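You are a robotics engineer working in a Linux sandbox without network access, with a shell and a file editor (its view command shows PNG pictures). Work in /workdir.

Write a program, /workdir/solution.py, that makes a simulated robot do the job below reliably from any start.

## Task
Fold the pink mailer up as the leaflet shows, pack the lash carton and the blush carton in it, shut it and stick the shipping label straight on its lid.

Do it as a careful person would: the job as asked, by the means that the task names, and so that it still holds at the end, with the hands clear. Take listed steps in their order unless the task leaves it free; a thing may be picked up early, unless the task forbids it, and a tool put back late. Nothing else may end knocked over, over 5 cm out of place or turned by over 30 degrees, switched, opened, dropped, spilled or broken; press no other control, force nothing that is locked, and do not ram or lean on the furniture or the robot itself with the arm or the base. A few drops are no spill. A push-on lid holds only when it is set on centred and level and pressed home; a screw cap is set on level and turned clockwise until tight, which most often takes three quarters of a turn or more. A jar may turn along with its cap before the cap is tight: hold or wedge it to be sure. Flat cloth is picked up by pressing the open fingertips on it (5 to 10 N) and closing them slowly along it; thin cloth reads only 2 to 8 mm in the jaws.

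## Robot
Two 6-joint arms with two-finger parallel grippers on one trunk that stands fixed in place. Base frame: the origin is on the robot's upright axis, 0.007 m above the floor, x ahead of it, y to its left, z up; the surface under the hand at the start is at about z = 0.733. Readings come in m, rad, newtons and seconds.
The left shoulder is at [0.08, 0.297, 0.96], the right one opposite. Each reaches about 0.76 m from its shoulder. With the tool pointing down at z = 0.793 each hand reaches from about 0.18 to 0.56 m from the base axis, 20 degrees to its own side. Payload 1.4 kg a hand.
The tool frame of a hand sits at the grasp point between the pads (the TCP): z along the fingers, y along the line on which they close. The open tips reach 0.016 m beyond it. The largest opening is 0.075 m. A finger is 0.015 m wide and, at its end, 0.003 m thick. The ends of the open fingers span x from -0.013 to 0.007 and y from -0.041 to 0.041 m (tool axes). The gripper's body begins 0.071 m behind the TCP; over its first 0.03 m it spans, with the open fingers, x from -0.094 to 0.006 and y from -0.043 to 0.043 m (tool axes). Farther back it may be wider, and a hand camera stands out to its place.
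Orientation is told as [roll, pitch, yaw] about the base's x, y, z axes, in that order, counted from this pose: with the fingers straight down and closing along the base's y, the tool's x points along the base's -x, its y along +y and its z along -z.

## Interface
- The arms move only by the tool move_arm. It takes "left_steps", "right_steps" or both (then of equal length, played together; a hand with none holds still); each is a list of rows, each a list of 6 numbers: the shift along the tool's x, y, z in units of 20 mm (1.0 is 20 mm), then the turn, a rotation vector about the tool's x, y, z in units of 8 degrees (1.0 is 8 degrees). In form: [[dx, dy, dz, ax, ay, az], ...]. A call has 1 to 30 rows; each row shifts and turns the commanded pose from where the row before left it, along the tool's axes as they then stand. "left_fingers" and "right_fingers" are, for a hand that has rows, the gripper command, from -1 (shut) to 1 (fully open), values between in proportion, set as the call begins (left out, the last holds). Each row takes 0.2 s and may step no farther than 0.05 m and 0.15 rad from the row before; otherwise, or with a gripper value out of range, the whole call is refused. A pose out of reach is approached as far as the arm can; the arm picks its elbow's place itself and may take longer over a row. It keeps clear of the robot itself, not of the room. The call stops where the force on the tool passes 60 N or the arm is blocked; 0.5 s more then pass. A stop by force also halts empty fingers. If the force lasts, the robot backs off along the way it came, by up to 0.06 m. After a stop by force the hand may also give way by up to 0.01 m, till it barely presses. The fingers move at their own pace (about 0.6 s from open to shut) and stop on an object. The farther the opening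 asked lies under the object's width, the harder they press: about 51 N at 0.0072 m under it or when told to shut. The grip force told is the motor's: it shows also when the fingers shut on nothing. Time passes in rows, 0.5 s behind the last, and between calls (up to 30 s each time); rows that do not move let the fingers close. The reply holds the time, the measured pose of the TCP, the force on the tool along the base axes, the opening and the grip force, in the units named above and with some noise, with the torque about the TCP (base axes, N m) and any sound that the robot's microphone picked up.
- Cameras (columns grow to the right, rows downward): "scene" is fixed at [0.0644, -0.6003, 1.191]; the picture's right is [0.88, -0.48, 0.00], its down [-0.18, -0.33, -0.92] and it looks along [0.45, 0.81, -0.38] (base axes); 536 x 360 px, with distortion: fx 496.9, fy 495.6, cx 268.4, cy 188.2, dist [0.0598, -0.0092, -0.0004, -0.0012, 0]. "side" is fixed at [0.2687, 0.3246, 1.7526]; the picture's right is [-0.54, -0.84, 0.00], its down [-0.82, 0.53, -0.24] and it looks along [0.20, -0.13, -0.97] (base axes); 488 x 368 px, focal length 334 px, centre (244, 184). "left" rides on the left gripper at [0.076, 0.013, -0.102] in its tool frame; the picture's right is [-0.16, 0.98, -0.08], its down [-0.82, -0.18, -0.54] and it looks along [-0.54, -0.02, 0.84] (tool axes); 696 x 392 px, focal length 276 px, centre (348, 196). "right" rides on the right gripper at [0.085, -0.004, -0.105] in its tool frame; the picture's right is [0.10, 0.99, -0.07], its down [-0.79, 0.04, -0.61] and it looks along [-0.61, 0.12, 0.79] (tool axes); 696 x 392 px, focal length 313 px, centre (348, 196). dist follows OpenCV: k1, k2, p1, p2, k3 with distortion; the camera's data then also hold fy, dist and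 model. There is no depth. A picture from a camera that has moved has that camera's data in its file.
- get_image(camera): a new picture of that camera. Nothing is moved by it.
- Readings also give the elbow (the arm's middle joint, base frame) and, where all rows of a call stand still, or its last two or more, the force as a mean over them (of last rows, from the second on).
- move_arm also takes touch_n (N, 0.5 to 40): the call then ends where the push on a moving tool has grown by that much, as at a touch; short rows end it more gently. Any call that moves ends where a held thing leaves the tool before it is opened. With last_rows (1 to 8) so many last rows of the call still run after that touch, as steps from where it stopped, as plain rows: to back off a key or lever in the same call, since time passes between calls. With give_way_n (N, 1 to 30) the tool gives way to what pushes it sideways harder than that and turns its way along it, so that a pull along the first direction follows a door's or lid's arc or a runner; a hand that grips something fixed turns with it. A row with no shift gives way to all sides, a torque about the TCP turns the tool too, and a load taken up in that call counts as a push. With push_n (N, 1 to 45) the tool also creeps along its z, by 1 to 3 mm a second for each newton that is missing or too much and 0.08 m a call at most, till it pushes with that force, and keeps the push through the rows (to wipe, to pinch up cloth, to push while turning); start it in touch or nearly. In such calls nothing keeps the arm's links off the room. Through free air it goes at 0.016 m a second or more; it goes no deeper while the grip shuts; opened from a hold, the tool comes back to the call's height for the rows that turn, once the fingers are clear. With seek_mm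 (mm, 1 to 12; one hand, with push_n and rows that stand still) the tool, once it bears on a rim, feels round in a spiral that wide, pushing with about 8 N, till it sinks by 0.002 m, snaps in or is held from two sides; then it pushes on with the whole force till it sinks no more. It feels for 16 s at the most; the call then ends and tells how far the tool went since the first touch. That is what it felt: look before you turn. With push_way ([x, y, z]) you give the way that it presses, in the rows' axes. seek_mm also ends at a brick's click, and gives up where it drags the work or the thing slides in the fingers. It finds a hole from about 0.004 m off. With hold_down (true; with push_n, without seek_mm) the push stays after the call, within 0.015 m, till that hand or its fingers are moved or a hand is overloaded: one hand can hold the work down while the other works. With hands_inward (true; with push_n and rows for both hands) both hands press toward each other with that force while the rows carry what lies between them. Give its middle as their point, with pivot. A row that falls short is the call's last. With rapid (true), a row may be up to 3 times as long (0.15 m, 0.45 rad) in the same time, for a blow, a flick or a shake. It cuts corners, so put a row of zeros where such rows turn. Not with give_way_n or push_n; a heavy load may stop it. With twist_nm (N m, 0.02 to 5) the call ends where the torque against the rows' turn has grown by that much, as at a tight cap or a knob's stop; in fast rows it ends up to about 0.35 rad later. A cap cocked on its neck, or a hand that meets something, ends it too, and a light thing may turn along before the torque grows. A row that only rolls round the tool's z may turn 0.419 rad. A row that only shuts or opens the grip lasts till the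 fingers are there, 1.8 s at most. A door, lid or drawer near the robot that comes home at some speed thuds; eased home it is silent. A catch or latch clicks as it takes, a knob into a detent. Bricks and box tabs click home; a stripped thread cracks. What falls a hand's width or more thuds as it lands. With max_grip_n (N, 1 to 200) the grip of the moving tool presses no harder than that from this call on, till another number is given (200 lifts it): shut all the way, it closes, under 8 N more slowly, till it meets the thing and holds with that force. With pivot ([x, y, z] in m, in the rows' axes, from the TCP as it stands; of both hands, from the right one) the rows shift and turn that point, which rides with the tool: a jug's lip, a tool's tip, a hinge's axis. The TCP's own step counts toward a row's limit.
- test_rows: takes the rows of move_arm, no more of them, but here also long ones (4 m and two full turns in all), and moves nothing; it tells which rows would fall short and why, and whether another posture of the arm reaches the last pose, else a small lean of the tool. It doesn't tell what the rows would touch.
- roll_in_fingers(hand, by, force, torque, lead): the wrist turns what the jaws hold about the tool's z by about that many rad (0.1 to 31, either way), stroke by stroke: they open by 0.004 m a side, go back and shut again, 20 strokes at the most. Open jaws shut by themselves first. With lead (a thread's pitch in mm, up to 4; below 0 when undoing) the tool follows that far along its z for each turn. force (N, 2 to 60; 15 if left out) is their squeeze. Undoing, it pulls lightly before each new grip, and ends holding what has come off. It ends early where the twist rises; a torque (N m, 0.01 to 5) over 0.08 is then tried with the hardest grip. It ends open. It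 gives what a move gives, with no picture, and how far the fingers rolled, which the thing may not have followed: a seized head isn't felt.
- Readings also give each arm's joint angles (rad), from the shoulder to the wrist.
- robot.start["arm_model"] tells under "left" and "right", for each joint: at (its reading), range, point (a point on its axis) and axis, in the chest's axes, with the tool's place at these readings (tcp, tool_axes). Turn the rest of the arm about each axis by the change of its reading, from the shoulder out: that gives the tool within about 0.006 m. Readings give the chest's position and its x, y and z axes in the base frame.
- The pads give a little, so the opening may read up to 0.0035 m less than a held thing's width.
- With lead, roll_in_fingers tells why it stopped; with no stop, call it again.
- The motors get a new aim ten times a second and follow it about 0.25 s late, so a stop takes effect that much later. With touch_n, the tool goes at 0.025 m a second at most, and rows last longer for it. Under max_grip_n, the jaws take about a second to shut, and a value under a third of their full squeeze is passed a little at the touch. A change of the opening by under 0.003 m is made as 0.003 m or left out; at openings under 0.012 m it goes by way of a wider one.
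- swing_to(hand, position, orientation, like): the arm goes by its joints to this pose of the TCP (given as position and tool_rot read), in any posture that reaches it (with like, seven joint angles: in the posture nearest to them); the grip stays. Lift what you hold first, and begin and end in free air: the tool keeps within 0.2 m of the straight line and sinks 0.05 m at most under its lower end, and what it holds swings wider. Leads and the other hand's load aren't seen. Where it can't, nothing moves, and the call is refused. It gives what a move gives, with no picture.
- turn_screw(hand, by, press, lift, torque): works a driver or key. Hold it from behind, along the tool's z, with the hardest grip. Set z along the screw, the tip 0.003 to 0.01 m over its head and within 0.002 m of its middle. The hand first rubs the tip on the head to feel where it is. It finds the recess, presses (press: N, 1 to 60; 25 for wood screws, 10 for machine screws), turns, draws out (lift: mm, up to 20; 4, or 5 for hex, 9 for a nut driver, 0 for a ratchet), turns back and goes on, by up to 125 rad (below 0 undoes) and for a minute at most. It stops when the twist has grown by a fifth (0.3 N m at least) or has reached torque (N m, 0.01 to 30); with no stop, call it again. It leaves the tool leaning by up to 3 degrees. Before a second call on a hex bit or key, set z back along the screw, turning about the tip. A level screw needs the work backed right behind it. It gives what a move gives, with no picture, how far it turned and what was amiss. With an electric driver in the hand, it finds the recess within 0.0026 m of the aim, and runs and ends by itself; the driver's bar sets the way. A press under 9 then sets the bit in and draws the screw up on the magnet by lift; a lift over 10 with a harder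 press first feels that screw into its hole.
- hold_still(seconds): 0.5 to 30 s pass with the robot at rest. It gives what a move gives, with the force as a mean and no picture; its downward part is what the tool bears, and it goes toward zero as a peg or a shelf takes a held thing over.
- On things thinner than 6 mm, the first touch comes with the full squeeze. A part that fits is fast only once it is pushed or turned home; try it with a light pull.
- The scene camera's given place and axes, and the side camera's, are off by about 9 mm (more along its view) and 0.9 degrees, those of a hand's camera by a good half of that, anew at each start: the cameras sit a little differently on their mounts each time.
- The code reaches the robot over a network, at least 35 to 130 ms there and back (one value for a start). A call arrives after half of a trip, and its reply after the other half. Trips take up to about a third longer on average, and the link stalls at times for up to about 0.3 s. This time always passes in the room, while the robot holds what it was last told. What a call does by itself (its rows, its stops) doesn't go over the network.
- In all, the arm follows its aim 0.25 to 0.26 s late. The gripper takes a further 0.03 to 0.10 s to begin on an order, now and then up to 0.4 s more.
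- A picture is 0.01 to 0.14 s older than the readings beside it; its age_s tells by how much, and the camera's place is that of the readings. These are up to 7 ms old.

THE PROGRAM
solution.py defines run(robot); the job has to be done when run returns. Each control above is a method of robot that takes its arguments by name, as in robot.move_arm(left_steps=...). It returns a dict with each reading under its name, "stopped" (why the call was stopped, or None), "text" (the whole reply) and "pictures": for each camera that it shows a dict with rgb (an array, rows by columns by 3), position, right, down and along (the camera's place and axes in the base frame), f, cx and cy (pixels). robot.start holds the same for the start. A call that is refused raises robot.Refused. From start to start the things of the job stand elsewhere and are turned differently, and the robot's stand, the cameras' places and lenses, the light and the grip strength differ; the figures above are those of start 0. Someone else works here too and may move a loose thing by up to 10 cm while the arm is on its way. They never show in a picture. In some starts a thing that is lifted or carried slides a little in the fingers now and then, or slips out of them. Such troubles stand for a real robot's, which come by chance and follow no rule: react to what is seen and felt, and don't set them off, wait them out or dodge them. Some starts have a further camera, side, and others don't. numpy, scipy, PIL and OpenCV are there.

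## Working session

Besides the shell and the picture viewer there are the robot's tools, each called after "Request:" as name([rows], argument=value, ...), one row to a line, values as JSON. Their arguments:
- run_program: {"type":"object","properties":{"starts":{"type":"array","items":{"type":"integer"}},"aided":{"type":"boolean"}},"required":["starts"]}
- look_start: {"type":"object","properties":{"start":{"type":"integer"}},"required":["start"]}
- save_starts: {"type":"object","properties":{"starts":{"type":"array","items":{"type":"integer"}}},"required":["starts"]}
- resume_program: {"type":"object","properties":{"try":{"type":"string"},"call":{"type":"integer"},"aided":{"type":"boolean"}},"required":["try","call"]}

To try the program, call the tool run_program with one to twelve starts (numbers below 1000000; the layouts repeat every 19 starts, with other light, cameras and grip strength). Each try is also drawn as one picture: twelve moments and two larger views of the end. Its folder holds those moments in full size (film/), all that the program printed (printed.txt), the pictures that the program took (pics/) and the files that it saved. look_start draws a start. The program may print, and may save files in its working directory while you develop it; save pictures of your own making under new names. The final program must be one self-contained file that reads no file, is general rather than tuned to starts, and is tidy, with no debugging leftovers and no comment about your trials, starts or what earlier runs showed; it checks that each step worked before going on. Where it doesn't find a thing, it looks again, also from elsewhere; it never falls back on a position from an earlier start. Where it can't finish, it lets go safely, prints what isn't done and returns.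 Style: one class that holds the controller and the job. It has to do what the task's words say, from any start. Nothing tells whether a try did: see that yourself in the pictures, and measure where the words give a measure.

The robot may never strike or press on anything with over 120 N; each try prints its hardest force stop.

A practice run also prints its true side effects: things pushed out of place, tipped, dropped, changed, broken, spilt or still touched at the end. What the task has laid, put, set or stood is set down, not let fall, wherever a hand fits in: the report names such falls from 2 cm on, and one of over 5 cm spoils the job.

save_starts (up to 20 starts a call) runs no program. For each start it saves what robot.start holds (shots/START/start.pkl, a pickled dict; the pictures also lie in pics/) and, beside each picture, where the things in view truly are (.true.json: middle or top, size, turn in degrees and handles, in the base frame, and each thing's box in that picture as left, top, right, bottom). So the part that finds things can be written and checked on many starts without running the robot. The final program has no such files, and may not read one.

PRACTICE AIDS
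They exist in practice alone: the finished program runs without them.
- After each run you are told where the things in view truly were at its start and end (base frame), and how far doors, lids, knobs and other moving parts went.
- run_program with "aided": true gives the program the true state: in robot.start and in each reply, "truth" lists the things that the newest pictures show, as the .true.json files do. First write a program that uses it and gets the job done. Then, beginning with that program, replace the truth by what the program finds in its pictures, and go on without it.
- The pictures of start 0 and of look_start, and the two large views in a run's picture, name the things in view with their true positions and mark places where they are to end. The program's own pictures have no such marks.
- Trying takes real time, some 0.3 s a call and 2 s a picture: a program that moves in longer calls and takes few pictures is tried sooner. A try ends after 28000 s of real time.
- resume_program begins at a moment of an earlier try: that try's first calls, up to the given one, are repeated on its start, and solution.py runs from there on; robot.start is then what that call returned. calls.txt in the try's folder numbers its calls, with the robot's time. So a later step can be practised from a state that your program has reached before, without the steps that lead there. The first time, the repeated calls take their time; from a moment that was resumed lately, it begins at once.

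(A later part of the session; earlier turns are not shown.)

```bash
cd /workdir && python3 - <<'E'
p='src/c_see.py'; s=open(p).read()
s=s.replace('''        return self.trace_label([view], level_pose(x, y, self.table + FEEDER_HEIGHT, yaw)) if contrast > 0.5 else None
''','''        frame = level_pose(x, y, self.table + FEEDER_HEIGHT, yaw)
        steep = unit(view["eye"][:3, 3] - frame[:3, 3])[2] > 0.5
        return self.trace_label([view], frame) if contrast > 0.5 and steep and frame[0, 1] > 0.2 else None
''')
s+='''    def pointing(self, hand, target, distance):
        """A path point at which the fingers point at a place, which puts it in clear sight of the hand's camera."""
        heading = np.arctan2(target[1] - 300 * SIDE[hand], target[0] - 60) / DEG
        options = [(spot(BASE, target - distance * slant(lean, heading), aimed(slant(lean, heading), -slant(90, heading))), lean)
                   for lean in range(-10, 61, 7)]
        return max(options, key=lambda option: self.ease(hand, option[0]) - abs(option[1] - 11) / 3)[0]

    def look_from(self, **points):
        """Takes hands, with open jaws, to path points; gives their cameras' views from there."""
        self.move(fingers=dict.fromkeys(points, 75), speed=220, **{hand: [point] for hand, point in points.items()})
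        return [self.look(hand) for hand in points]

    def sight_carton(self, name, views):
        """Notes where the views show a carton; tells whether they do."""
        rough = self.spot_carton(views, name)
        if rough is not None:
            nearest = sorted(views, key=lambda view: np.linalg.norm((view["eye"] - rough)[:2, 3]))
            found = (self.measure_carton(view, name, rough) for view in nearest)
            self.cartons[name] = next(filter(None, found), (rough, CARTONS[name]))
        return rough is not None

    def look_round(self, views):
        """Adds to the hands' views until the table, both cartons and the label are found; aligns the fixed cameras."""
        for hand in SIDE:
            self.learn_colours(views[hand])
        for index, place in enumerate(ROUNDS):
            for view in self.look_from(**{hand: self.hover(hand, *place, self.middle) for hand in SIDE}):
                views[view["name"]].append(view)
            for camera in set(self.fixed_eye) - set(self.colours):
                self.align_camera(self.look(camera))
            label = self.spot_label(views["right"][-1])
            self.label = self.label if label is None else label
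            if index and all([self.sight_carton(name, views["left"]) for name in CARTONS]) and self.label is not None:
                return self.find_table(views["left"] + views["right"])
        raise RuntimeError("the label or a carton was not found")

    def find_carton(self, name):
        """Looks at a carton from close above, searching for it if it isn't where it was last seen."""
        for place in (None, None, *ROUNDS):
            if place and not self.sight_carton(name, self.look_from(left=self.hover("left", *place, self.middle))):
                continue
            for distance in (95, 150, 95):
                before = self.cartons[name][0]
                views = self.look_from(left=self.pointing("left", before[:3, 3], distance))
                found = self.measure_carton(views[0], name, before)
                if found:
                    self.cartons[name] = found
                    if np.linalg.norm((found[0] - before)[:2, 3]) < 40:
                        return found
                elif not self.sight_carton(name, views) and distance > 100:
                    break
        raise RuntimeError(f"the {name} carton was not found")

    def find_label(self):
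        """Looks at the label from close above, searching for it if it isn't where it was last seen."""
        for place in (None, None, *ROUNDS):
            if place:
                label = self.spot_label(*self.look_from(right=self.hover("right", *place, self.middle)))
                if label is None:
                    continue
                self.label = label
            label = self.spot_label(*self.look_from(right=self.pointing("right", self.label[:3, 3], 80)))
            if label is not None:
                before, self.label = self.label, label
                if np.linalg.norm((label - before)[:2, 3]) < 30:
                    return
        raise RuntimeError("the label was not found on its feeder")

'''
s=s.replace('''                usual = (96, 45) if name == "lash" else (52, 52)
''','').replace("size / usual","size / CARTONS[name]")
open(p,'w').write(s)

p='src/a_head.py'; s=open(p).read()
s=s.replace("# The label, how high it lies on its feeder, and how high a carton is.","# The label, how high it lies on its feeder, and the cartons' usual sizes.")
s=s.replace("CARTON_HEIGHT = 17.5\n",'CARTONS = {"lash": np.array([96, 45]), "blush": np.array([52, 52])}\nCARTON_HEIGHT = 17.5\n')
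s=s.replace("HUB = np.array([0, 45, 0])","OUTLINE = np.c_[OUTLINE, np.full(len(OUTLINE), CARD)]\nHUB = np.array([0, 45, 0])")
open(p,'w').write(s)
for p in ('src/c_calib.py','src/c_see.py'):
    s=open(p).read().replace("np.c_[OUTLINE, np.full(len(OUTLINE), CARD)]","OUTLINE").replace("np.c_[OUTLINE, np.zeros(len(OUTLINE))]","OUTLINE")
    s=s.replace("        self.sights = [len(s) for s in sights.values()]\n","        self.middle = np.clip(self.box[1, 3], -100, 100)\n        return views\n").replace("self.fit = self.solve_arms","self.solve_arms").replace("        return fit\n","")
    open(p,'w').write(s)
p='src/b_core.py'; s=open(p).read()
s=s.replace("        self.box = None\n","        self.middle = 0.0\n        self.box = self.label = self.corner = None\n        self.cartons, self.places = {}, {}\n        self.angles = dict.fromkeys(PANELS, 0.0)\n")
open(p,'w').write(s)

p='src/d_plan.py'; s=open(p).read()
s=s.replace("        return block_gap(balls, self.label @ pose((0, 28, -37)), (61, 71, 38))","        return np.inf if self.label is None else block_gap(balls, self.label @ pose((0, 28, -37)), (61, 71, 38))")
s=s.replace('''    def in_nook(self''','''    def plan_places(self):
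        """Chooses the mailer's pose for each stage: as far right as the feeder lets it and the right hand be."""
        def first_clear(x, heading, ys, margin, sweep=()):
            points = np.array([*OUTLINE, *sweep])
            for y in ys:
                frame = level_pose(x, y, self.table, (heading - 90) * DEG)
                if self.feeder_gap(np.c_[carry(frame, points), np.zeros(len(points))]) > margin:
                    break
            return frame

        depth = np.clip(carry(self.box, OUTLINE)[:, 0].max() - 295, 345, 400)
        self.places = {"flat": first_clear(depth, 10, range(int(np.clip(self.middle, 0, 100)), 161, 10), 35),
                       "right": first_clear(420, 0, range(50, 211, 10), 8, [(338, 50, 0), (338, -40, 0), (295, 185, 0)]),
                       "left": first_clear(415, 2, range(30, 111, 10), -15, [(330, -20, 0), (330, 60, 0)])}
        for x in (425, 440, 455):
            self.places["walls"] = first_clear(x, 2, range(40, 151, 10), 50)
            if self.table_margin(carry(self.places["walls"], (-160, -82, 0))) > 25:
                break

    def room_for(self, name, frame, size):
        """How far a carton at a frame is from all that the blank will sweep, the other carton and the table's edge."""
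        points = carry(frame, [(x, y, 0) * np.r_[size, 0] for x in (-0.5, 0, 0.5) for y in (-0.5, 0.5)])
        other, other_size = self.cartons["blush" if name == "lash" else "lash"]
        hubs = np.array([carry(place, HUB) for place in (self.box, *self.places.values())])
        return min(np.linalg.norm(points[:, None] - hubs, axis=2).min() - 260, self.table_margin(points) - 10,
                   block_gap(np.c_[points, np.zeros(6)], other, np.r_[other_size / 2, 20]) - 35)

    def in_nook(self''')
s=s.replace('''if abreast > 0.5 else -200
''','''if abreast > 0.5 else -200
                ease = min(ease, 2 * self.table_margin([tip[:3, 3] for path in paths.values() for tip, _ in path[2:-3]]) - 10)
''')
a=s.index("    def bring_blank")
s=s[:a]+'''    def bring_blank(self):
        """Slides the flat blank until it lies with its lid away from the robot and its left back ear in reach."""
        target = self.places["flat"]
        for stroke in range(10):
            off = (self.box - target)[:2, 3]
            if (abs(wrap(yaw_of(target) - yaw_of(self.box))) < (6 + stroke) * DEG and -25 < off[1] < 60 and off[0] > -15
                    and carry(self.box, (-147, 88, 0))[0] < 480 + 2 * stroke):
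                return
            self.slide_blank(target)
            relocate(self)
        raise RuntimeError("the flat mailer could not be slid into place")

'''
open(p,'w').write(s)

p='src/f_pack.py'; s=open(p).read()
a=s.index("    def pick_carton"); b=s.index("    def lean_lid_back")
s=s[:a]+'''    def choose_grasp(self, name):
        """The carton's frame, turned so that the fingers lean along its x, and the grasp that suits the arm best."""
        frame, size = self.cartons[name]
        other, other_size = self.cartons["blush" if name == "lash" else "lash"]

        def merit(option):
            turned, (lean, along), short = option
            fingers = np.c_[carry(turned, [(along, side * (size[1] / 2 + 15), 0) for side in (-1, 1)]), [8, 8]]
            return (min(self.ease("left", *(self.on_carton(*option[:2], up) for up in (0, 40))),
                        15 + block_gap(fingers, other, np.r_[other_size / 2, 20])) - abs(lean - 18) / 2 - short)

        return max(((frame @ level_pose(0, 0, 0, yaw * DEG), (lean, 8 - short - 0.55 * (size[0] - size[1])), short)
                    for yaw in range(0, 360, 180 if name == "lash" else 90)
                    for lean in range(0, 49, 6) for short in (0, 16)), key=merit)[:2]

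    def pick_carton(self, name):
        """Lifts a carton a little off the table; gives the grasp, or None if the jaws don't hold it."""
        size = self.find_carton(name)[1]
        frame, grasp = self.choose_grasp(name)
        self.move(fingers={"left": min(75, size[1] + 24)}, speed=200, left=[self.on_carton(frame, grasp, up) for up in (50, 25)])
        self.settle("left", within=2); status(self, f"over {grasp}", "left")
        self.move(speed=80, left=[self.on_carton(frame, grasp)])
        self.grip("left", 8); status(self, "grip", "left")
        if not self.holds(name):
            self.move(fingers={"left": 75}, left=[self.on_carton(frame, grasp)] * 3)
        self.move(left=[self.on_carton(frame, grasp, 32)]); status(self, "up", "left")
        return grasp if self.holds(name) else None

    def holds(self, name):
        return -9 < self.opening("left") - self.cartons[name][1][1] < 7

    def set_carton_down(self, name, frame, grasp, way):
        """Carries the held carton along path points and sets it down at a frame; tells whether it stayed in the jaws."""
        for point in way:
            self.move(left=[point])
            if not self.holds(name):
                self.cartons[name] = (pose((*self.tip("left")[:2, 3], self.table)), self.cartons[name][1])
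                return False
        self.move(speed=40, left=[self.on_carton(frame, grasp, 2), self.on_carton(frame, grasp, 0, 1)]); status(self, "down", "left")
        self.cartons[name] = (frame, self.cartons[name][1])
        self.move(fingers={"left": self.opening("left") + 10}, left=[self.on_carton(frame, grasp, up) for up in (0, 0, 0, 85)])
        return True

    def park_carton(self, name, grasp):
        """Sets the held carton down where it is out of the way and easy to take again."""
        size, here = self.cartons[name][1], self.tip("left")[:3, 3]

        def merit(frame):
            points = self.on_carton(frame, grasp), self.on_carton(frame, (18, grasp[1]))
            return min(self.room_for(name, frame, size), self.ease("left", *points)) - np.linalg.norm(frame[:3, 3] - here) / 100

        frame = max((level_pose(x, y, self.table, np.arctan2(y - 300, x - 60))
                     for x in range(280, 620, 20) for y in range(240, 620, 20)), key=merit)
        return self.set_carton_down(name, frame, grasp, [self.on_carton(frame, grasp, 32)])

    def clear_room(self):
        """Moves the cartons that lie where the blank is going to be."""
        for _ in range(5):
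            name = min(CARTONS, key=lambda key: self.room_for(key, *self.cartons[key]))
            if self.room_for(name, *self.cartons[name]) > -12:
                break
            grasp = self.pick_carton(name)
            if grasp:
                self.park_carton(name, grasp)

    def pack_carton(self, name, x, slide):
        """Lays a carton in the tray at x, coming in by slide farther left; tells whether it got there."""
        grasp = self.pick_carton(name)
        if grasp and grasp[0] > 24:
            self.park_carton(name, grasp)
        if not grasp or grasp[0] > 24:
            return False
        way = [self.on_carton(self.box @ pose((*place, CARD)), grasp, up) for *place, up in (
            (-220, -10, 40), (-170, -10, 78), (x - slide, 2, 78), (x - slide, 2, 6))]
        packed = self.set_carton_down(name, self.box @ pose((x, 2, CARD)), grasp, way)
        self.move(speed=200, left=[self.shifted("left", (0, 0, max(0, 95 - self.place_of("left")[2]))), way[1]])
        return packed

'''+s[b:]
open(p,'w').write(s)
E
cat > src/g_label.py <<'E'

    # ---------------------------------------------------------------- the label

    def on_label(self, frame, dip, rake, back=0, up=0):
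        """The path point at which the right hand has the label's near end between its jaws."""
        tilt = turn(0, -dip * DEG)
        return spot(frame, (0, -29.5 - back, up), aimed(tilt @ slant(90, 90 + rake), tilt @ slant(90, rake)))

    def on_top(self, x, y, up, press=0):
        return self.near("left", (x, y, LID_TOP + up), slant(25, 0), (-1, 0, 0), (0, 0, -press))

    def take_label(self):
        """Pinches the label's free end and peels it off the feeder; gives its frame on the lid and the grasp's rake."""
        self.find_label()

        def merit(option):
            lid, dip, rake = option
            points = [self.on_label(self.label, dip, rake, 28), self.on_label(lid, 18, rake, 22, 4)]
            return min(self.ease("right", *points), 12) - (dip + abs(rake)) / 6

        lid, dip, rake = max(((self.box @ level_pose(0, 0, LID_TOP, yaw), dip, rake) for yaw in (0, np.pi)
                              for dip in (25, 35, 45, 55) for rake in range(-60, 61, 15)), key=merit)
        point = lambda *args: self.on_label(self.label, dip, rake, *args)
        self.move(fingers={"right": 26}, speed=200, right=[point(20, 75), point(30, 40), point(28)])
        self.settle("right"); status(self, f"before {dip} {rake} {merit((lid, dip, rake)):.0f}", "right")
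        self.move(speed=60, right=[point()])
        self.settle("right", within=2)
        self.grip("right"); status(self, "grip", "right")
        self.move(speed=60, right=[point(10, 70)])
        return lid, rake

    def lay_label(self, lid, rake):
        """Lines the held label up over the lid by the left camera, lays it on and presses it down."""
        point = lambda *args: self.on_label(lid, 18, rake, *args)
        self.move(fingers={"left": 75}, speed=120, right=[point(0, 70), point(-2, 40)],
                  left=[self.near("left", (-28, 12, 165), slant(8, 0), (-1, 0, 0))])
        self.settle("right"); status(self, "above", "right")
        self.look("left")
        self.move(fingers={"left": 0}, speed=50, right=[point(-2, 26), point(1, 14), point(3, 4)], left=[self.goal["left"]]); status(self, "down", "right")
        self.move(speed=100, left=[self.on_top(0, 15 * np.sign(lid[0, 1]), *step) for step in ((15,), (0,), (0, 8), (0, 8))]); status(self, "press", "left", "right")
        self.move(fingers={"right": 14}, speed=40, right=[point(3, 8)] * 3 + [point(24, 9)]); status(self, "out", "right")
        self.move(right=[point(22, 60), (self.box @ pose((110, 0, 0)) @ invert(self.box) @ point(22, 70)[0], SLACK)]); status(self, "away", "right")
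        self.move(speed=100, left=[self.on_top(0, 15 * np.sign(lid[0, 1]), up) for up in (0, 12)] + [
            self.on_top(x, y, *step) for x, y in ((0, -10), (-14, -30), (20, -30), (20, 30), (-14, 30))
            for step in ((12,), (0,), (0, 6), (0, 6), (0,), (12,))]); status(self, "dabbed", "left")
E
sed -i 's/^CARD = 2.7/CARD = 2.7\nLID_TOP = 64.2/' src/a_head.py
sed -i 's/self.robot.opt.get("pitch", -0.2)/-0.2/' src/e_fold.py
cat > dev/e10.py <<'E'
def relocate(j):
    for c in ([*j.fixed_eye,*SIDE] if not j.robot.rep else ['scene']): j.look(c)
    j.look('side' if 'side' in j.fixed_eye else 'scene'); status(j,'seen'); j.box=j.gauge@true_box(j.robot.T); j.box[2,3]=j.table; j.angles.update(true_angles(j.robot.T))
def true_pose(j,n):
    t=j.robot.T[n]; return j.gauge@level_pose(*np.array(t['centre'])*1e3,t['yaw']*DEG)
def cartons(j,rel=True):
    j.look('side' if 'side' in j.fixed_eye else 'scene')
    for n in('lash carton','blush carton','shipping label'):
        F=(invert(j.gauge@true_box(j.robot.T)) if rel else BASE)@true_pose(j,n); dprint('   ',n,F[:3,3].round(),round(yaw_of(F)/DEG),j.robot.T[n]['tilt'],end='')
    dprint()
CORNER={1:(257,559,4),2:(385,634,-12),3:(213,540,9),6:(375,487,-11),8:(197,513,14),12:(463,549,-15),17:(404,635,-11),18:(397,494,-10)}
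def fake(j):
    def fc(self,n):
        F=true_pose(self,n+' carton'); F[2,3]=self.table; self.look_from(left=self.pointing('left',F[:3,3],95)); self.cartons[n]=F,np.array(self.robot.T[n+' carton']['size'][:2])*1e3; return self.cartons[n]
    MailerJob.find_carton=fc; MailerJob.find_label=lambda s:s.look_from(right=s.pointing('right',s.label[:3,3],80))
    if j.corner is None:
        j.label=true_pose(j,'shipping label'); j.middle=np.clip(j.box[1,3],-100,100); x,y,a=CORNER.get(int(j.robot.opt.get('n',9)),(200,680,0)); j.corner=level_pose(x,y,j.table,a*DEG)
        for n in CARTONS: F=true_pose(j,n+' carton'); F[2,3]=j.table; j.cartons[n]=F,np.array(j.robot.T[n+' carton']['size'][:2])*1e3
def steps(j):
    def plan():
        j.find_label(); j.plan_places(); dprint({k:v[:2,3].round().tolist() for k,v in j.places.items()},j.corner[:2,3]); j.clear_room(); cartons(j,False)
    yield 'room',plan
    yield 'placed',j.bring_blank
    def front():
        j.move(speed=250,**{h:[j.stand_by(h)] for h in SIDE}); j.bend_back_wall(j.places['walls'])
    yield 'ajar',front
    yield 'front',j.raise_front_wall
    yield 'back',j.raise_back_wall
    yield 'poseR',lambda:(j.carry_box('left',j.places['right']),j.bear_down('left',j.on_lid_corner('left',84,2,12.5)))
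    yield 'crease',lambda:j.crease_front_wall('right')
    yield 'rears',lambda:(j.fold_ear('right','back'),j.fold_ear('right','front'),j.right_front_wall('right'))
    yield 'rside',lambda:(j.bear_down('left',j.on_lid_corner('left',86,3,12.5,1.5)),j.roll_side('right'))
    def swap():
        j.grip('right')
        j.move(fingers={'left':30},left=[j.shifted('left',(0,0,0))]*2+[j.shifted('left',(-90,0,30)),j.near('left',(-260,-30,170),slant(25,20),slant(90,-110))]); status(j,'free','right')
        j.carry_box('right',j.places['left']); j.bear_down('right',j.near('right',(-95,2,10),(0,0.7,-1),push=(0,0,-12.5)))
    yield 'swap',swap
    yield 'lears',lambda:(j.fold_ear('left','back'),j.fold_ear('left','front'))
    yield 'lside',lambda:j.roll_side('left')
    yield 'tray',lambda:(j.leave_side('left'),j.leave_side('right'),j.move(**{h:[j.stand_by(h)] for h in SIDE}))
    yield 'ridges',lambda:[j.press_ridge(h) for h in SIDE]
    yield 'lean',lambda:(j.hold_front_wall('right'),j.lean_lid_back('left'),j.leave_front_wall('right'))
    yield 'lash',lambda:(j.move(right=[j.near('right',(-260,-80,150),slant(20,25),slant(90,-120))]),any(j.pack_carton('lash',25,0) for _ in range(4)),cartons(j))
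    yield 'blush',lambda:(any(j.pack_carton('blush',-51,8) for _ in range(4)),cartons(j))
    yield 'wing1',lambda:(j.hold_front_wall('right'),j.raise_lid('left'),relocate(j),j.fold_wing('left'),j.leave_front_wall('right'))
    yield 'wing2',lambda:(j.hold_front_wall('left'),j.fold_wing('right'))
    yield 'tuck',lambda:(j.fold_tuck('right'),j.leave_front_wall('left'))
    yield 'shut',lambda:(j.shut_lid('right'),j.move(speed=200,left=[j.shifted('left',(-40,10,0)),j.shifted('left',(-90,10,100)),j.stand_by('left')],right=[j.stand_by('right')]))
    yield 'label',lambda:(j.lay_label(*j.take_label()),j.move(speed=200,**{h:[j.stand_by(h)] for h in SIDE}),cartons(j))
def make_tray(j):
    j.move(speed=250,**{h:[j.stand_by(h)] for h in SIDE}); r=j.robot.rep
    for i,k in enumerate(r.names):
        if k not in('lid','tuck') and 'wing' not in k: r.d.qpos[r.q[i]]=np.pi/2; r.relax[i]=9
    r.play(.3); j.note(j.robot.hold_still(seconds=.5)); relocate(j); keep(j,'tray')
E
cat > dev/chain.py <<'E'
def experiment(j,tag):
    if j.robot.rep: fake(j)
    if tag is None:
        v=j.calibrate(); j.gauge=j.box@invert(true_box(j.robot.T)); j.look_round(v); keep(j,'cal'); tag='cal'
    if j.robot.opt.get('tray'): make_tray(j); tag='tray'
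    todo=list(steps(j)); names=[t for t,_ in todo]
    for t,f in todo[names.index(tag)+1 if tag in names else 0:][:int(j.robot.opt.get('k',K))]:
        f(); t in ('front',) or relocate(j); keep(j,t)
E
python3 - <<'E'
p='/workdir/rep.py'; s=open(p).read()
s=s.replace("            g=S.ball_gap(","            for h in hs:\n                t=s.T['shipping label']; g=S.block_gap(S.arm_balls(S.arm_frames(h,s.d.qpos[s.qa[h]:][:6])),S.level_pose(*np.array(t['centre'])*1e3,t['yaw']*D)@S.pose((0,28,-37)),(61,71,38))\n                if g<15: s.touch['FEED']=max(s.touch.get('FEED',0),15-g)\n            g=S.ball_gap(")
open(p,'w').write(s)
E
cat > h.sh <<'E'
#!/bin/bash
# only lines with trouble
grep -E "GUARD|GHOST|FEED|BENT|Error|took|feeder|\{'flat|carton |>table|slid|before [0-9]" | sed -E 's/ (bw|fw|[lr](be|fe|iw|ow|wt|lw)|tf|l)=-?[0-9]+//g; s/[LR]\.(tip|pad)>(left|right|front|back|lid|floor|tuck|table|lash|blush)[a-z_]*:[0-9]+ ?//g; s/ F\[[^]]*\]//g' | grep -vE "\| *$" | cut -c1-200
E
chmod +x h.sh; ./b.sh 99; (python3 rep.py n=9 > /tmp/o9 &  python3 rep.py n=0 nokeep=1 > /tmp/o0; wait); for n in 9 0; do ./h.sh < /tmp/o$n; grep seen /tmp/o$n | tail -1; done
```

```text
{'flat': [400.0, 46.0], 'right': [420.0, 140.0], 'left': [415.0, 30.0], 'walls': [425.0, 70.0]} [200. 680.]
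    lash carton [400. 459. 748.] -155 0    blush carton [539. 500. 748.] -68 0    shipping label [ 562. -211.  814.] -124 0
[93 131.7] at r[133 83 28] w0.0 box[ 0 -0 -0] -0 | FEED:9
[122 177.0] pressed r[94 -6 11] w13.7 box[ 1 -2 -0] -0 | R.slider>right_top:11
[126 182.0] free r[93 1 11] w8.4 box[-3 4 1] 0 tilt1 BENT{'l': 3} | R.slider>right_top:11 L.slider>tuck:5
[128 185.4] hold r[91 -2 9] w8.6 box[-4 -0 0] 1 | R.slider>right_top:7 
[131 188.1] at l[-144 76 26] w0.0 box[0 1 0] -1 | R.slider>right_top:13 
[132 192.4] 90 l[-95 25 34] w0.0 box[0 1 0] -1 | R.slider>right_top:15 L.fing>left_back_ear:2
[133 194.1] 140 l[-77 43 32] w0.0 box[3 5 1] -3 | L.fing>left_back_ear:3 R.slider>right_top:19 
[134 197.2] off l[-128 32 44] w0.0 box[1 1 0] -1 | R.slider>right_top:17 L.fing>left_back_ear:1
[136 202.6] at l[-140 -59 18] w0.0 box[-2 0 1] -1 tilt1 | R.slider>right_top:16 
[137 204.9] 90 l[-98 -24 14] w0.0 box[-1 0 1] -1 tilt1 | R.slider>right_top:18 
[138 206.6] 140 l[-76 -37 11] w0.0 box[-1 -2 1] 0 | R.slider>right_top:18 L.slider>left_wing:2
[139 208.5] off l[-127 -30 30] w0.0 box[-1 -0 0] -1 | L.slider>left_wing:2 R.slider>right_top:17 
[142 209.6] seen box[-1 -0 1] -1 | R.slider>right_top:16 
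[143 212.1] lifted r[103 -3 59] w8.5 box[ 8 2 47] -0 tilt2 | R.slider>right_top:15 
[144 213.4] at l[-208 -1  7] w0.0 box[ 7 3 48] -0 tilt2 | R.slider>right_top:8 
[145 215.1] hold r[101 -1 10] w8.6 box[5 5 2] -1 tilt2 | R.slider>right_top:14 L.fin>left_inner:1 L.fing>left_inner:2
[148 216.0] down l[-198 -4 53] w0.0 r[95 -5 9] w8.6 box[-0 -0 3] 0 tilt2 | L.fing>left_inner:3 R.slider>right_top:15 
[149 217.5] up l[-106 -8 106] w0.0 box[-1 -2 2] 1 tilt1 | L.fing>left_inner:2 R.slider>right_top:15 L.fin>left_inner:1 
[150 218.6] open l[-124 -9 98] w63.9 box[-1 -2 1] 1 tilt1 | R.slider>right_top:15 
[151 219.5] 55 l[-103 -8 86] w63.8 box[-0 -1 1] 0 tilt1 | R.slider>right_top:15 
[152 220.6] 105 l[-90 -7 60] w58.0 box[-0 -1 0] 0 | R.slider>right_top:17 
[153 221.5] 48 l[-81 -7 40] w48.0 box[-0 -1 0] 0 | R.slider>right_top:19 
[154 222.2] 38 l[-82 -5 27] w38.2 box[-0 -1 0] 0 | R.slider>right_top:17 
[155 222.9] 29 l[-84 -0 23] w29.3 box[1 0 0] -1 | R.slider>right_top:18 
[156 224.0] soft l[-91 2 23] w14.7 box[1 1 0] -1 | R.slider>right_top:17 
[157 226.1] pressed l[-92 2 15] w14.9 box[2 1 0] -1 | R.slider>right_top:17 
[160 227.8] off l[-101 -19 101] w40.0 box[-2 -3 0] 1 | R.slider>right_top:15 
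[161 229.9] off r[ 95 -23 95] w40.0 box[-2 -2 0] 2 | R.slider>right_top:14 
    lash carton [-24.  -5.  12.] 180 0    blush carton [-503.  151.    9.] 18 0    shipping label [207. 115.  75.] -39 0
    lash carton [-24.  -6.  12.] 180 0    blush carton [-51.  -2.  30.] -89 0    shipping label [208. 114.  75.] -38 0
[265 379.9] behind l[-56 65 40] w0.0 box[ 51 -21 0] -11 | L.slider>left_wing:15 L.fing>left_inner:1
[269 383.9] over r[ 17 106 240] w65.8 box[ 52 -22 -0] -11 | L.slider>left_wing:1 
[270 386.0] 88 r[ 29 28 152] w66.1 box[71 17 1] 8 tilt1 | L.slider>left_wing:6 L.fing>left_inner:7 R.slider>tuck:6
[271 387.1] bent r[ 26 48 154] w66.1 box[76 16 13] 11 tilt13 | R.slider>tuck:12 L.slider>left_wing:1 L.fing>left_inner:2
[272 388.0] grip r[ 30 27 154] w44.7 box[80 12 2] 14 tilt2 | R.slider>tuck:21 L.slider>left_wing:1 R.fin>tuck:5
[273 390.1] 50 r[ 34 -17 91] w44.7 box[70 23 -0] 9 | R.slider>tuck:12 R.fin>tuck:6
[288 414.4] before 25 -15 5 r[ 48 65 136] w25.9 box[-61 81 52] -42 tilt66 | R.fing>tuck:2 R.fin>tuck:9 R.fin>front:7 R.slider>tuck:3 R.fing>front:9 R.slider>front:14
[293 418.5] grip r[ 57 85 124] w11.3 box[-65 92 55] -42 tilt75 | R.slider>front:28 R.fing>front:8 R.fin>tuck:19 
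[298 425.8] above r[ -2 -27 103] w3.1 box[-89 27 3] -4 tilt2 BENT{'l': 20} | R.slider>front:28 R.fin>tuck:16 R.fing>front:2 GHOST:3 L.fin>R.j5:43
[303 433.2] away r[106 -55 123] w14.0 box[-93 31 -0] -4 | GHOST:5
[305 442.0] dabbed l[-12 27 77] w0.0 box[-143 24  0] -15 BENT{'l': 12} | L.fing>right_wing:1 L.fin>right_wing:3 L.fin>lid:1 L.cam>tuck:2 GHOST:17 L.slider>R.fin:4 L.cam>lid:4 L.fing>right_outer:1
    lash carton [-32.  14.  12.] -160 0    blush carton [-67.  46.  28.] -102 90    shipping label [194. 190.  75.] -13 0
[309 445.1] seen box[-177  9  0] -25 BENT{'l': 5} | L.cam>lid:1 
took 65 s
[309 445.1] seen box[-177  9  0] -25 bw=83 fw=87 lbe=71 lfe=80 liw=62 llw=-11 low=33 lwt=53 l=56 rbe=89 rfe=89 riw=90 rlw=89 row=89 rwt=90 tf=28 BENT{'l': 5} | L.cam>lid:1 L.tip>lid:1
{'flat': [400.0, 110.0], 'right': [420.0, 200.0], 'left': [415.0, 30.0], 'walls': [425.0, 140.0]} [200. 680.]
    lash carton [499. 513. 742.] -24 0    blush carton [320. 479. 741.] 35 0    shipping label [ 472. -224.  808.] -63 0
[118 174.3] pressed r[95 -6 11] w10.8 box[ 1 -2 -0] -0 | R.slider>right_top:12
[122 179.3] free r[94 1 12] w8.4 box[-2 5 1] 1 tilt1 BENT{'l': 7} | R.slider>right_top:8 L.slider>tuck:6
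[124 183.1] hold r[93 -2 10] w8.6 box[-3 1 0] 1 | R.slider>right_top:11 
[127 185.8] at l[-144 75 26] w0.0 box[-0 0 0] -0 | R.slider>right_top:12 
[128 190.1] 90 l[-96 25 34] w0.0 box[0 1 0] -1 | R.slider>right_top:14 L.fing>left_back_ear:2
[129 191.8] 140 l[-76 42 32] w0.0 box[3 4 1] -3 | R.slider>right_top:20 L.fing>left_back_ear:1
[130 194.9] off l[-128 32 44] w0.0 box[0 0 0] -1 | R.slider>right_top:16 
[132 200.3] at l[-140 -60 18] w0.0 box[-3 -0 1] -1 tilt1 | R.slider>right_top:16 
[133 202.6] 90 l[-98 -24 14] w0.0 box[-2 0 1] -1 tilt1 | R.slider>right_top:17 
[134 204.3] 140 l[-75 -37 11] w0.0 box[-2 -2 0] 0 | R.slider>right_top:17 L.slider>left_wing:2
[135 206.2] off l[-127 -30 30] w0.0 box[-1 -1 0] -1 | L.slider>left_wing:2 R.slider>right_top:17 
[138 207.3] seen box[-2 -1 1] -1 | R.slider>right_top:16 
[139 209.8] lifted r[102 -3 60] w8.5 box[ 7 3 48] -0 tilt2 | R.slider>right_top:15 
[140 211.1] at l[-208 -1  7] w0.0 box[ 7 3 48] -0 tilt3 | R.slider>right_top:4
[141 212.8] hold r[101 -1 10] w8.6 box[5 5 2] -1 tilt2 | R.slider>right_top:13 L.fin>left_inner:5 L.fing>left_inner:2
[144 213.7] down l[-198 -4 53] w0.0 r[95 -5 9] w8.6 box[-0 -0 2] 0 tilt1 | L.fing>left_inner:3 R.slider>right_top:14 
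[145 215.2] up l[-106 -8 106] w0.0 box[-1 -2 2] 1 tilt1 | L.fing>left_inner:2 R.slider>right_top:14 L.fin>left_inner:2 
[146 216.3] open l[-124 -9 98] w63.9 box[-1 -2 1] 1 tilt1 | R.slider>right_top:14 
[147 217.2] 55 l[-104 -8 86] w63.8 box[-0 -1 1] 0 tilt1 | R.slider>right_top:15 
[148 218.3] 105 l[-90 -7 60] w58.0 box[-0 -1 0] 0 | R.slider>right_top:17 
[149 219.2] 48 l[-81 -7 39] w48.0 box[-0 -1 0] 0 | R.slider>right_top:18 
[150 219.9] 38 l[-82 -6 26] w38.2 box[-0 -1 0] 0 | R.slider>right_top:17 
[151 220.6] 29 l[-84 -0 23] w29.3 box[1 0 0] -1 | R.slider>right_top:17 
[152 221.7] soft l[-91 2 23] w14.8 box[2 1 0] -1 | R.slider>right_top:16 
[153 223.8] pressed l[-91 2 14] w14.8 box[2 1 0] -1 | R.slider>right_top:17 
[156 225.5] off l[-101 -18 101] w40.0 box[-2 -3 0] 1 | R.slider>right_top:15 
[157 227.6] off r[ 95 -23 96] w40.0 box[-2 -2 0] 2 | R.slider>right_top:14 
    lash carton [-4.  0. 12.] 0 0    blush carton [-482.  -72.    8.] 120 0    shipping label [231.  28.  75.] 23 0
    lash carton [-4. -1. 12.] 0 0    blush carton [-67.  -2.  22.] -5 25    shipping label [232.  26.  75.] 23 0
[220 310.7] hold r[ 47 -54 41] w2.5 box[-0 3 0] 0 | FEED:15 
[221 317.0] at l[-82 136 132] w65.9 box[-0 3 0] 0 | FEED:15 L.fing>left_wing:3 L.fin>left_wing:4
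[222 318.3] pushed l[-87 82 136] w65.6 box[-3 -0 3] 2 tilt3 | FEED:16 L.fin>left_wing:5 R.j5>tuck:3
[223 320.0] off l[-168 111 138] w66.0 box[-2 1 0] 1 | FEED:18 R.j5>tuck:3 L.fin>left_wing:5
[226 325.9] at l[-131 110 109] w66.0 box[-0 0 0] -0 | FEED:16
[227 327.4] 90 l[-118 75 115] w65.5 box[ 3 -5 1] -0 tilt1 | FEED:17 L.fing>left_wing:6 L.fin>left_wing:7
[228 328.3] 135 l[-73 81 135] w65.8 box[ 4 -6 0] -1 | FEED:11 L.fing>left_wing:3 L.fin>left_wing:5 R.j5>tuck:1
[229 329.6] 170 l[-58 57 127] w0.0 box[ 4 -6 0] -1 | FEED:9 L.fing>left_wing:1 L.fin>left_wing:3
[230 335.7] off l[-182 -49 117] w66.0 box[-2 -9 -0] 0 | FEED:14 L.fin>left_wing:6 R.j5>tuck:4 
[235 339.4] seen box[-3 -7 0] 0 | FEED:12
[258 376.5] behind l[-56 65 39] w0.0 box[ 8 -9 0] 2 | L.slider>lid:1 L.stalk>left_wing:1
[265 386.0] 50 r[ 35 -34 74] w44.0 box[ -9 -183  0] -9 | R.fin>tuck:1 R.slider>tuck:1 R.slider>lid:1
[266 387.3] 68 r[ 16 -26 84] w44.0 box[ -5 -222  0] -26 | R.slider>lid:0 R.wrist>tuck:9 R.j4>tuck:24
[278 409.7] before 35 -15 -7 r[155 295 74] w26.0 box[-0 -0 0] -0 | FEED:1
[281 412.4] grip r[135 314 74] w0.0 box[-0 -0 0] -0 | FEED:19
command:452 <move:480 <lay_label:1388 <<lambda>:1545 <experiment:1558 RuntimeError("the right hand can't reach [259. -49. 869.]")
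took 59 s
[274 403.6] seen box[ -8 -229  0] -25 bw=85 fw=84 lbe=76 lfe=77 liw=55 llw=7 low=39 lwt=47 l=4 rbe=89 rfe=89 riw=90 rlw=77 row=89 rwt=90 | 
```

```bash
cd /workdir && sed -i 's/|slid|/|\\] slid|/' h.sh && python3 - <<'E'
p='/workdir/rep.py'; s=open(p).read()
s=s.replace("if q[a1]+q[a2]>172*D and min(q[:2])>83.5*D and max(","if q[a1]+q[a2]>165*D and min(q[:2])>78*D and 5+max(")
s=s.replace("                if g<15: s.touch['FEED']","                if h=='right': B=S.arm_balls(S.arm_frames(h,s.d.qpos[s.qa[h]:][:6])); F=s.frame('floor'); B[:,:3]=S.carry(S.invert(S.level_pose(*F[:2,3],s.z*1e3,S.yaw_of(F))),B[:,:3]); S.LOWB+=list(B[B[:,2]-B[:,3]<90])\n                if g<15: s.touch['FEED']")
open(p,'w').write(s)
p='/workdir/dev/chain.py'; s=open(p).read()
s="LOWB=[]\n"+s+'''        if j.robot.opt.get('low') and LOWB:
            B=np.array(LOWB); LOWB.clear(); dprint('LOW',t,*[(B[(B[:,:2]@d+B[:,3]).argmax()]).round() for d in unit([(1,-1),(1,0),(1,1),(.3,1)])])
'''
open(p,'w').write(s)
E
./b.sh 99; (python3 rep.py n=9 low=1 > /tmp/o9 &  python3 rep.py n=12 nokeep=1 > /tmp/o12; wait); grep LOW /tmp/o9 | tr -d . | tr -s ' '; for n in 9 12; do ./h.sh < /tmp/o$n; grep seen /tmp/o$n | tail -1; done
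```

```text
LOW placed [200 -88 98 11] [200 -54 93 11] [185 18 85 11] [180 23 93 11]
LOW ajar [161 -92 87 8] [169 -75 91 6] [145 49 97 20] [145 49 97 20]
LOW front [ 216 -137 107 20] [ 216 -137 107 20] [141 58 74 20] [141 58 74 20]
LOW back [ 191 -119 79 20] [194 -70 99 20] [189 -57 109 20] [189 -57 109 20]
LOW crease [ 60 -111 92 14] [ 64 -88 100 14] [ 61 -27 100 16] [ 61 -27 100 16]
LOW rears [ 314 -144 103 20] [ 317 -125 91 20] [263 166 68 11] [230 176 100 11]
LOW rside [ 287 -128 89 20] [338 -34 120 32] [320 56 94 11] [317 58 93 11]
LOW swap [ 93 -155 69 20] [129 -48 82 11] [94 16 93 9] [94 16 93 9]
LOW lears [ 94 -155 66 20] [127 -14 103 13] [127 -14 103 13] [94 14 94 9]
LOW lside [ 92 -156 66 20] [126 -15 103 13] [126 -15 103 13] [91 18 98 9]
LOW tray [ 96 -162 90 20] [130 -52 84 11] [126 -15 103 13] [93 13 94 9]
LOW ridges [148 -94 90 11] [148 -50 81 16] [141 2 75 6] [141 2 75 6]
LOW lean [206 -62 85 20] [206 -62 85 20] [202 -57 80 20] [202 -57 80 20]
LOW wing1 [206 -61 85 20] [206 -61 85 20] [202 -56 79 20] [202 -56 79 20]
LOW shut [ -2 -122 91 16] [ -2 -122 91 16] [ -1 -78 97 8] [ -3 -75 82 6]
LOW label [287 -41 87 6] [287 -41 87 6] [287 -39 78 6] [108 53 92 6]
{'flat': [400.0, 46.0], 'right': [420.0, 140.0], 'left': [415.0, 30.0], 'walls': [425.0, 70.0]} [200. 680.]
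    lash carton [400. 459. 748.] -155 0    blush carton [539. 500. 748.] -68 0    shipping label [ 562. -211.  814.] -124 0
[93 131.7] at r[133 83 28] w0.0 box[ 0 -0 -0] -0 | FEED:9
[126 182.0] free r[90 2 14] w15.6 box[-2 6 2] 0 tilt1 BENT{'l': 3} | R.slider>right_top:2 L.slider>tuck:7
    lash carton [22.  2. 12.] -178 0    blush carton [-406.  181.    9.] 17 0    shipping label [304. 141.  75.] -39 0
    lash carton [22.  2. 12.] -178 0    blush carton [-57.   2.  12.] -89 0    shipping label [303. 141.  75.] -39 0
[269 384.5] over r[ 17 111 242] w65.9 box[ 16 -10 -0] -0 BENT{'r': 3} | L.slider>left_wing:1 L.fing>lid:0 
[271 387.7] bent r[ 27 8 144] w66.6 box[19 5 38] 13 tilt41 BENT{'r': 5} | L.fing>back:10 L.fing>lid:1 
[288 415.0] before 25 0 8 r[267 -50 75] w26.0 box[-1 1 -0] -0 | R.wrist>tuck:1 FEED:4
[291 417.7] grip r[292 -35 75] w0.0 box[-1 1 -0] -0 | FEED:19
[296 424.8] above r[ -0 -27 105] w0.0 box[-119 -5 -0] -41 | FEED:19 R.slider>lid:1 R.slider>tuck:2 R.fin>tuck:2
[303 441.0] dabbed l[-13 26 74] w0.0 box[-125 -7 -0] -42 | L.cam>lid:1 L.cam>tuck:1 GHOST:3
    lash carton [25. 30. 12.] -179 0    blush carton [-51.  30.  12.] -90 0    shipping label [337. 288.  75.] -19 0
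took 55 s
[307 444.3] seen box[-125 -7 -0] -42 bw=90 fw=87 lbe=72 lfe=69 llw=95 l=54 rbe=89 rfe=89 riw=85 rlw=97 row=88 rwt=83 tf=34 BENT{'r': 3} | 
{'flat': [400.0, 0.0], 'right': [420.0, 50.0], 'left': [415.0, 30.0], 'walls': [455.0, 40.0]} [463. 549.]
    lash carton [600. 337. 746.] -176 0    blush carton [519. 440. 747.] 17 0    shipping label [ 515. -459.  813.] -136 0
    lash carton [-35.  -8.  11.] 178 0    blush carton [-464.  121.    9.] 103 0    shipping label [432.  52.  75.] -50 0
    lash carton [-27.  -9.  11.] 176 0    blush carton [-69.  -1.  29.] -1 0    shipping label [432.  49.  75.] -50 0
[235 330.9] 170 l[-57 57 128] w0.0 box[ 3 -6 0] -1 BENT{'l': 3} | L.fin>left_wing:2
[236 337.0] off l[-182 -48 118] w66.0 box[-3 -7 -0] -0 BENT{'l': 3} | L.fin>left_wing:4 R.j5>tuck:2 L.fing>left_wing:2 
[254 366.4] 90 r[ 53 37 176] w2.4 box[ 0 -0 -0] 0 BENT{'r': 3} | R.fing>tuck:17
[287 412.5] before 25 0 8 r[178 162 124] w26.0 box[16 80 57] -11 tilt90 | R.fing>tuck:2 R.slider>right_outer:26 R.slider>front:1
command:452 <move:480 <lay_label:1388 <<lambda>:1545 <experiment:1559 RuntimeError("the left hand can't reach [ 492. -176.  903.]")
took 59 s
[281 404.8] seen box[163 20 16] -43 tilt16 bw=83 fw=87 lbe=75 lfe=80 liw=60 llw=-5 low=35 lwt=53 l=50 rbe=89 rfe=89 riw=90 rlw=-9 row=89 rwt=89 tf=33 | R.pad>lid:8 R.pad>tuck:5 R.fing>tuck:9 L.tip>left_inner:3
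```

```bash
cd /workdir && python3 - <<'E'
p='src/d_plan.py'; s=open(p).read()
a=s.index("        def first_clear"); b=s.index("            if self.table_margin(carry(self.places")
s=s[:a]+'''        def first_clear(x, heading, least, most, points, margin):
            for y in np.arange(least, most + 1, 10):
                frame = level_pose(x, y, self.table, (heading - 90) * DEG)
                if self.feeder_gap(np.c_[carry(frame, points), np.zeros(len(points))]) > margin:
                    break
            return frame

        depth = np.clip(carry(self.box, OUTLINE)[:, 0].max() - 295, 345, 400)
        self.places = {"flat": first_clear(depth, 10, max(0, self.middle), 160, OUTLINE, 35),
                       "right": first_clear(420, 0, 50, 220, RIGHT_SWEEP, 26),
                       "left": first_clear(415, 2, 30, 110, [(206, -60, 0), (190, 60, 0)], 42)}
        for x in (425, 440, 455):
            self.places["walls"] = first_clear(x, 2, 40, 150, OUTLINE, 50)
'''+s[b:]
open(p,'w').write(s)
p='src/a_head.py'; s=open(p).read()
s=s.replace("# Nooks of the outline","# Where the right hand passes lower than the feeder's top while it folds its side.\nRIGHT_SWEEP = ((300, -125, 0), (335, -34, 0), (320, 56, 0), (275, 175, 0))\n\n# Nooks of the outline")
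open(p,'w').write(s)
p='src/e_fold.py'; s=open(p).read()
s=s.replace('''        self.move(fingers={hand: 0}, squeeze=7, **{hand: [astride(14, 10, press, 2, 0.7) for press in (14, 14, 14, 0)]}); status(self, "pressed", hand)
''','''        for press in (14, 22, 30):
            self.move(fingers={hand: 0}, squeeze=7, **{hand: [astride(12, 10, press, 2, 0.7)] * 3}); status(self, f"pressed {press}", hand); self.look("scene"); status(self)
            if any("click" in sound for sound in self.heard):
                break
        self.move(**{hand: [astride(14, 10, 0, 2, 0.7)]})
''').replace('''        other = OTHER[hand]
        hold, up =''','''        other, self.heard = OTHER[hand], []
        hold, up =''')
open(p,'w').write(s)
E
./b.sh 14
```

```text
(no output)
```

Request:
run_program(starts=[19,107], aided=true)

```text
start 19: the program ran to its end; ended at 320 s after 277 calls; force stops 0; side effects: none; picture: runs/087_start19/film.png
truly, at the start (base frame, m): pink mailer middle [0.448, 0.125, 0.734], turned -116.0 degrees; lash carton middle [0.499, 0.513, 0.742], turned -24.0 degrees; pink mailer inside top [0.452, 0.124, 0.736], turned -116.0 degrees; blush carton middle [0.406, 0.391, 0.741], turned -83.0 degrees; shipping label middle [0.472, -0.224, 0.808], turned -63.0 degrees; pink mailer right front ear middle [0.317, 0.057, 0.734], turned to -0.0 degrees (shut 90.0, open 0.0); pink mailer right inner wall middle [0.36, -0.053, 0.734], turned to 0.0 degrees (shut 90.0, open 0.0); pink mailer right wall top middle [0.375, -0.022, 0.734], turned to 0.0 degrees (shut 90.0, open 0.0); pink mailer right outer wall middle [0.39, 0.009, 0.734], turned to -0.0 degrees (shut 90.0, open 0.0); pink mailer front wall middle [0.37, 0.164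, 0.734], turned to 0.0 degrees (shut 90.0, open 0.0); pink mailer right back ear middle [0.472, -0.021, 0.734], turned to 0.0 degrees (shut 90.0, open 0.0); pink mailer left front ear middle [0.424, 0.271, 0.734], turned to -0.0 degrees (shut 90.0, open 0.0); pink mailer back wall middle [0.527, 0.086, 0.734], turned to -0.0 degrees (shut 90.0, open 0.0); pink mailer right lid wing middle [0.556, -0.051, 0.734], turned to 0.0 degrees (shut 90.0, open 0.0); pink mailer left outer wall middle [0.506, 0.242, 0.734], turned to -0.0 degrees (shut 90.0, open 0.0); label feeder middle [0.508, -0.206, 0.77], turned -63.0 degrees
truly, at the end (base frame, m): pink mailer middle [0.359, -0.047, 0.735], turned -78.0 degrees; lash carton middle [0.499, 0.513, 0.742], turned -24.0 degrees; pink mailer inside top [0.363, -0.046, 0.736], turned -78.0 degrees; blush carton middle [0.385, 0.598, 0.741], turned -137.0 degrees; shipping label middle [0.472, -0.224, 0.808], turned -63.0 degrees; pink mailer right inner wall middle [0.383, -0.159, 0.81], turned to 67.4 degrees (shut 90.0, open 0.0); pink mailer right wall top middle [0.388, -0.182, 0.787], turned to 22.6 degrees (shut 90.0, open 0.0); pink mailer right outer wall middle [0.383, -0.162, 0.759], turned to 51.7 degrees (shut 90.0, open 0.0); pink mailer right front ear middle [0.311, -0.177, 0.761], turned to -24.0 degrees (shut 90.0, open 0.0); pink mailer left inner wall middle [0.318, 0.144, 0.752], turned to -0.1 degrees (shut 90.0, open 0.0); pink mailer right back ear middle [0.434, -0.131, 0.773], turned to 81.9 degrees (shut 90.0, open 0.0); pink mailer right lid wing middle [0.494, -0.131, 0.836], turned to 0.0 degrees (shut 90.0, open 0.0); pink mailer left wall top middle [0.324, 0.114, 0.736], turned to 27.4 degrees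 (shut 90.0, open 0.0); pink mailer left lid wing middle [0.448, 0.085, 0.836], turned to 1.0 degrees (shut 90.0, open 0.0); pink mailer left back ear middle [0.401, 0.084, 0.763], turned to 19.1 degrees (shut 90.0, open 0.0); pink mailer left outer wall middle [0.332, 0.081, 0.735], turned to 0.1 degrees (shut 90.0, open 0.0)
truly, parts that move: pink mailer right front ear turns from 90 (shut) to 0 (open) degrees: -0 at the start, -72.9 to 0.4 on the way, -24 at the end; pink mailer right inner wall turns from 90 (shut) to 0 (open) degrees: 0 at the start, 0 to 113.5 on the way, 67.4 at the end; pink mailer right wall top turns from 90 (shut) to 0 (open) degrees: 0 at the start, 0 to 40.3 on the way, 22.6 at the end; pink mailer right outer wall turns from 90 (shut) to 0 (open) degrees: -0 at the start, -0 to 91.1 on the way, 51.7 at the end; pink mailer front wall turns from 90 (shut) to 0 (open) degrees: 0 at the start, 0 to 161.7 on the way, 74.9 at the end; pink mailer right back ear turns from 90 (shut) to 0 (open) degrees: 0 at the start, -0.1 to 158 on the way, 81.9 at the end; pink mailer left front ear turns from 90 (shut) to 0 (open) degrees: -0 at the start, -29.9 to 85.5 on the way, 25.4 at the end; pink mailer back wall turns from 90 (shut) to 0 (open) degrees: -0 at the start, -0 to 103.9 on the way, 51.8 at the end

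start 107: the program ran to its end; ended at 219 s after 172 calls; force stops 0; side effects: order box lid is still touched; order box left dust is still touched; picture: runs/087_start107/film.png
truly, at the start (base frame, m): pink mailer middle [0.431, -0.052, 0.739], turned -104.0 degrees; lash carton middle [0.59, 0.329, 0.746], turned -130.0 degrees; pink mailer inside top [0.435, -0.053, 0.741], turned -104.0 degrees; blush carton middle [0.572, 0.235, 0.747], turned -6.0 degrees; shipping label middle [0.515, -0.459, 0.813], turned -136.0 degrees; pink mailer right outer wall middle [0.4, -0.178, 0.739], turned to -0.0 degrees (shut 90.0, open 0.0); pink mailer right front ear middle [0.318, -0.147, 0.739], turned to -0.0 degrees (shut 90.0, open 0.0); pink mailer right wall top middle [0.391, -0.212, 0.739], turned to 0.0 degrees (shut 90.0, open 0.0); pink mailer right inner wall middle [0.383, -0.245, 0.739], turned to 0.0 degrees (shut 90.0, open 0.0); pink mailer right back ear middle [0.486, -0.19, 0.739], turned to 0.0 degrees (shut 90.0, open 0.0); pink mailer front wall middle [0.346, -0.031, 0.739], turned to 0.0 degrees (shut 90.0, open 0.0); pink mailer back wall middle [0.517, -0.074, 0.739], turned to -0.0 degrees (shut 90.0, open 0.0); pink mailer right lid wing middle [0.574, -0.202, 0.739], turned to 0.0 degrees (shut 90.0, open 0.0); pink mailer left front ear middle [0.377, 0.085, 0.739], turned to -0.0 degrees (shut 90.0, open 0.0); pink mailer lid middle [0.601, -0.095, 0.739], turned to -0.0 degrees (shut 90.0, open 0.0); pink mailer left outer wall middle [0.463, 0.074, 0.739], turned to -0.0 degrees (shut 90.0, open 0.0)
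truly, at the end (base frame, m): pink mailer middle [0.325, 0.039, 0.747], turned -93.0 degrees; lash carton middle [0.59, 0.329, 0.746], turned -130.0 degrees; pink mailer inside top [0.329, 0.038, 0.748], turned -93.0 degrees; blush carton middle [0.496, 0.419, 0.747], turned 15.0 degrees; shipping label middle [0.515, -0.459, 0.813], turned -136.0 degrees; pink mailer right inner wall middle [0.314, -0.16, 0.746], turned to -0.3 degrees (shut 90.0, open 0.0); pink mailer left lid wing middle [0.442, 0.143, 0.832], turned to -4.9 degrees (shut 90.0, open 0.0); pink mailer right wall top middle [0.316, -0.126, 0.747], turned to -0.6 degrees (shut 90.0, open 0.0); pink mailer right outer wall middle [0.318, -0.091, 0.747], turned to -0.0 degrees (shut 90.0, open 0.0); pink mailer left back ear middle [0.406, 0.153, 0.764], turned to 20.1 degrees (shut 90.0, open 0.0); pink mailer lid middle [0.434, 0.033, 0.832], turned to 49.4 degrees (shut 90.0, open 0.0); pink mailer tuck flap middle [0.439, 0.032, 0.915], turned to -0.0 degrees (shut 90.0, open 0.0); pink mailer right front ear middle [0.255, -0.078, 0.784], turned to 1.2 degrees (shut 90.0, open 0.0); pink mailer right back ear middle [0.386, -0.072, 0.775], turned to 60.4 degrees (shut 90.0, open 0.0); pink mailer back wall middle [0.406, 0.034, 0.758], turned to 44.9 degrees (shut 90.0, open 0.0); pink mailer left outer wall middle [0.332, 0.168, 0.747], turned to 1.0 degrees (shut 90.0, open 0.0)
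truly, parts that move: pink mailer right outer wall turns from 90 (shut) to 0 (open) degrees: -0 at the start, -16.8 to 2.1 on the way, -0 at the end; pink mailer right front ear turns from 90 (shut) to 0 (open) degrees: -0 at the start, -0 to 1.3 on the way, 1.2 at the end; pink mailer right wall top turns from 90 (shut) to 0 (open) degrees: 0 at the start, -8.7 to 0.1 on the way, -0.6 at the end; pink mailer right inner wall turns from 90 (shut) to 0 (open) degrees: 0 at the start, -7.7 to 0 on the way, -0.3 at the end; pink mailer right back ear turns from 90 (shut) to 0 (open) degrees: 0 at the start, 0 to 135.8 on the way, 60.4 at the end; pink mailer front wall turns from 90 (shut) to 0 (open) degrees: 0 at the start, 0 to 129.4 on the way, 66.3 at the end; pink mailer back wall turns from 90 (shut) to 0 (open) degrees: -0 at the start, -0 to 108.4 on the way, 44.9 at the end; pink mailer right lid wing turns from 90 (shut) to 0 (open) degrees: 0 at the start, 0 to 0 on the way, 0 at the end
```

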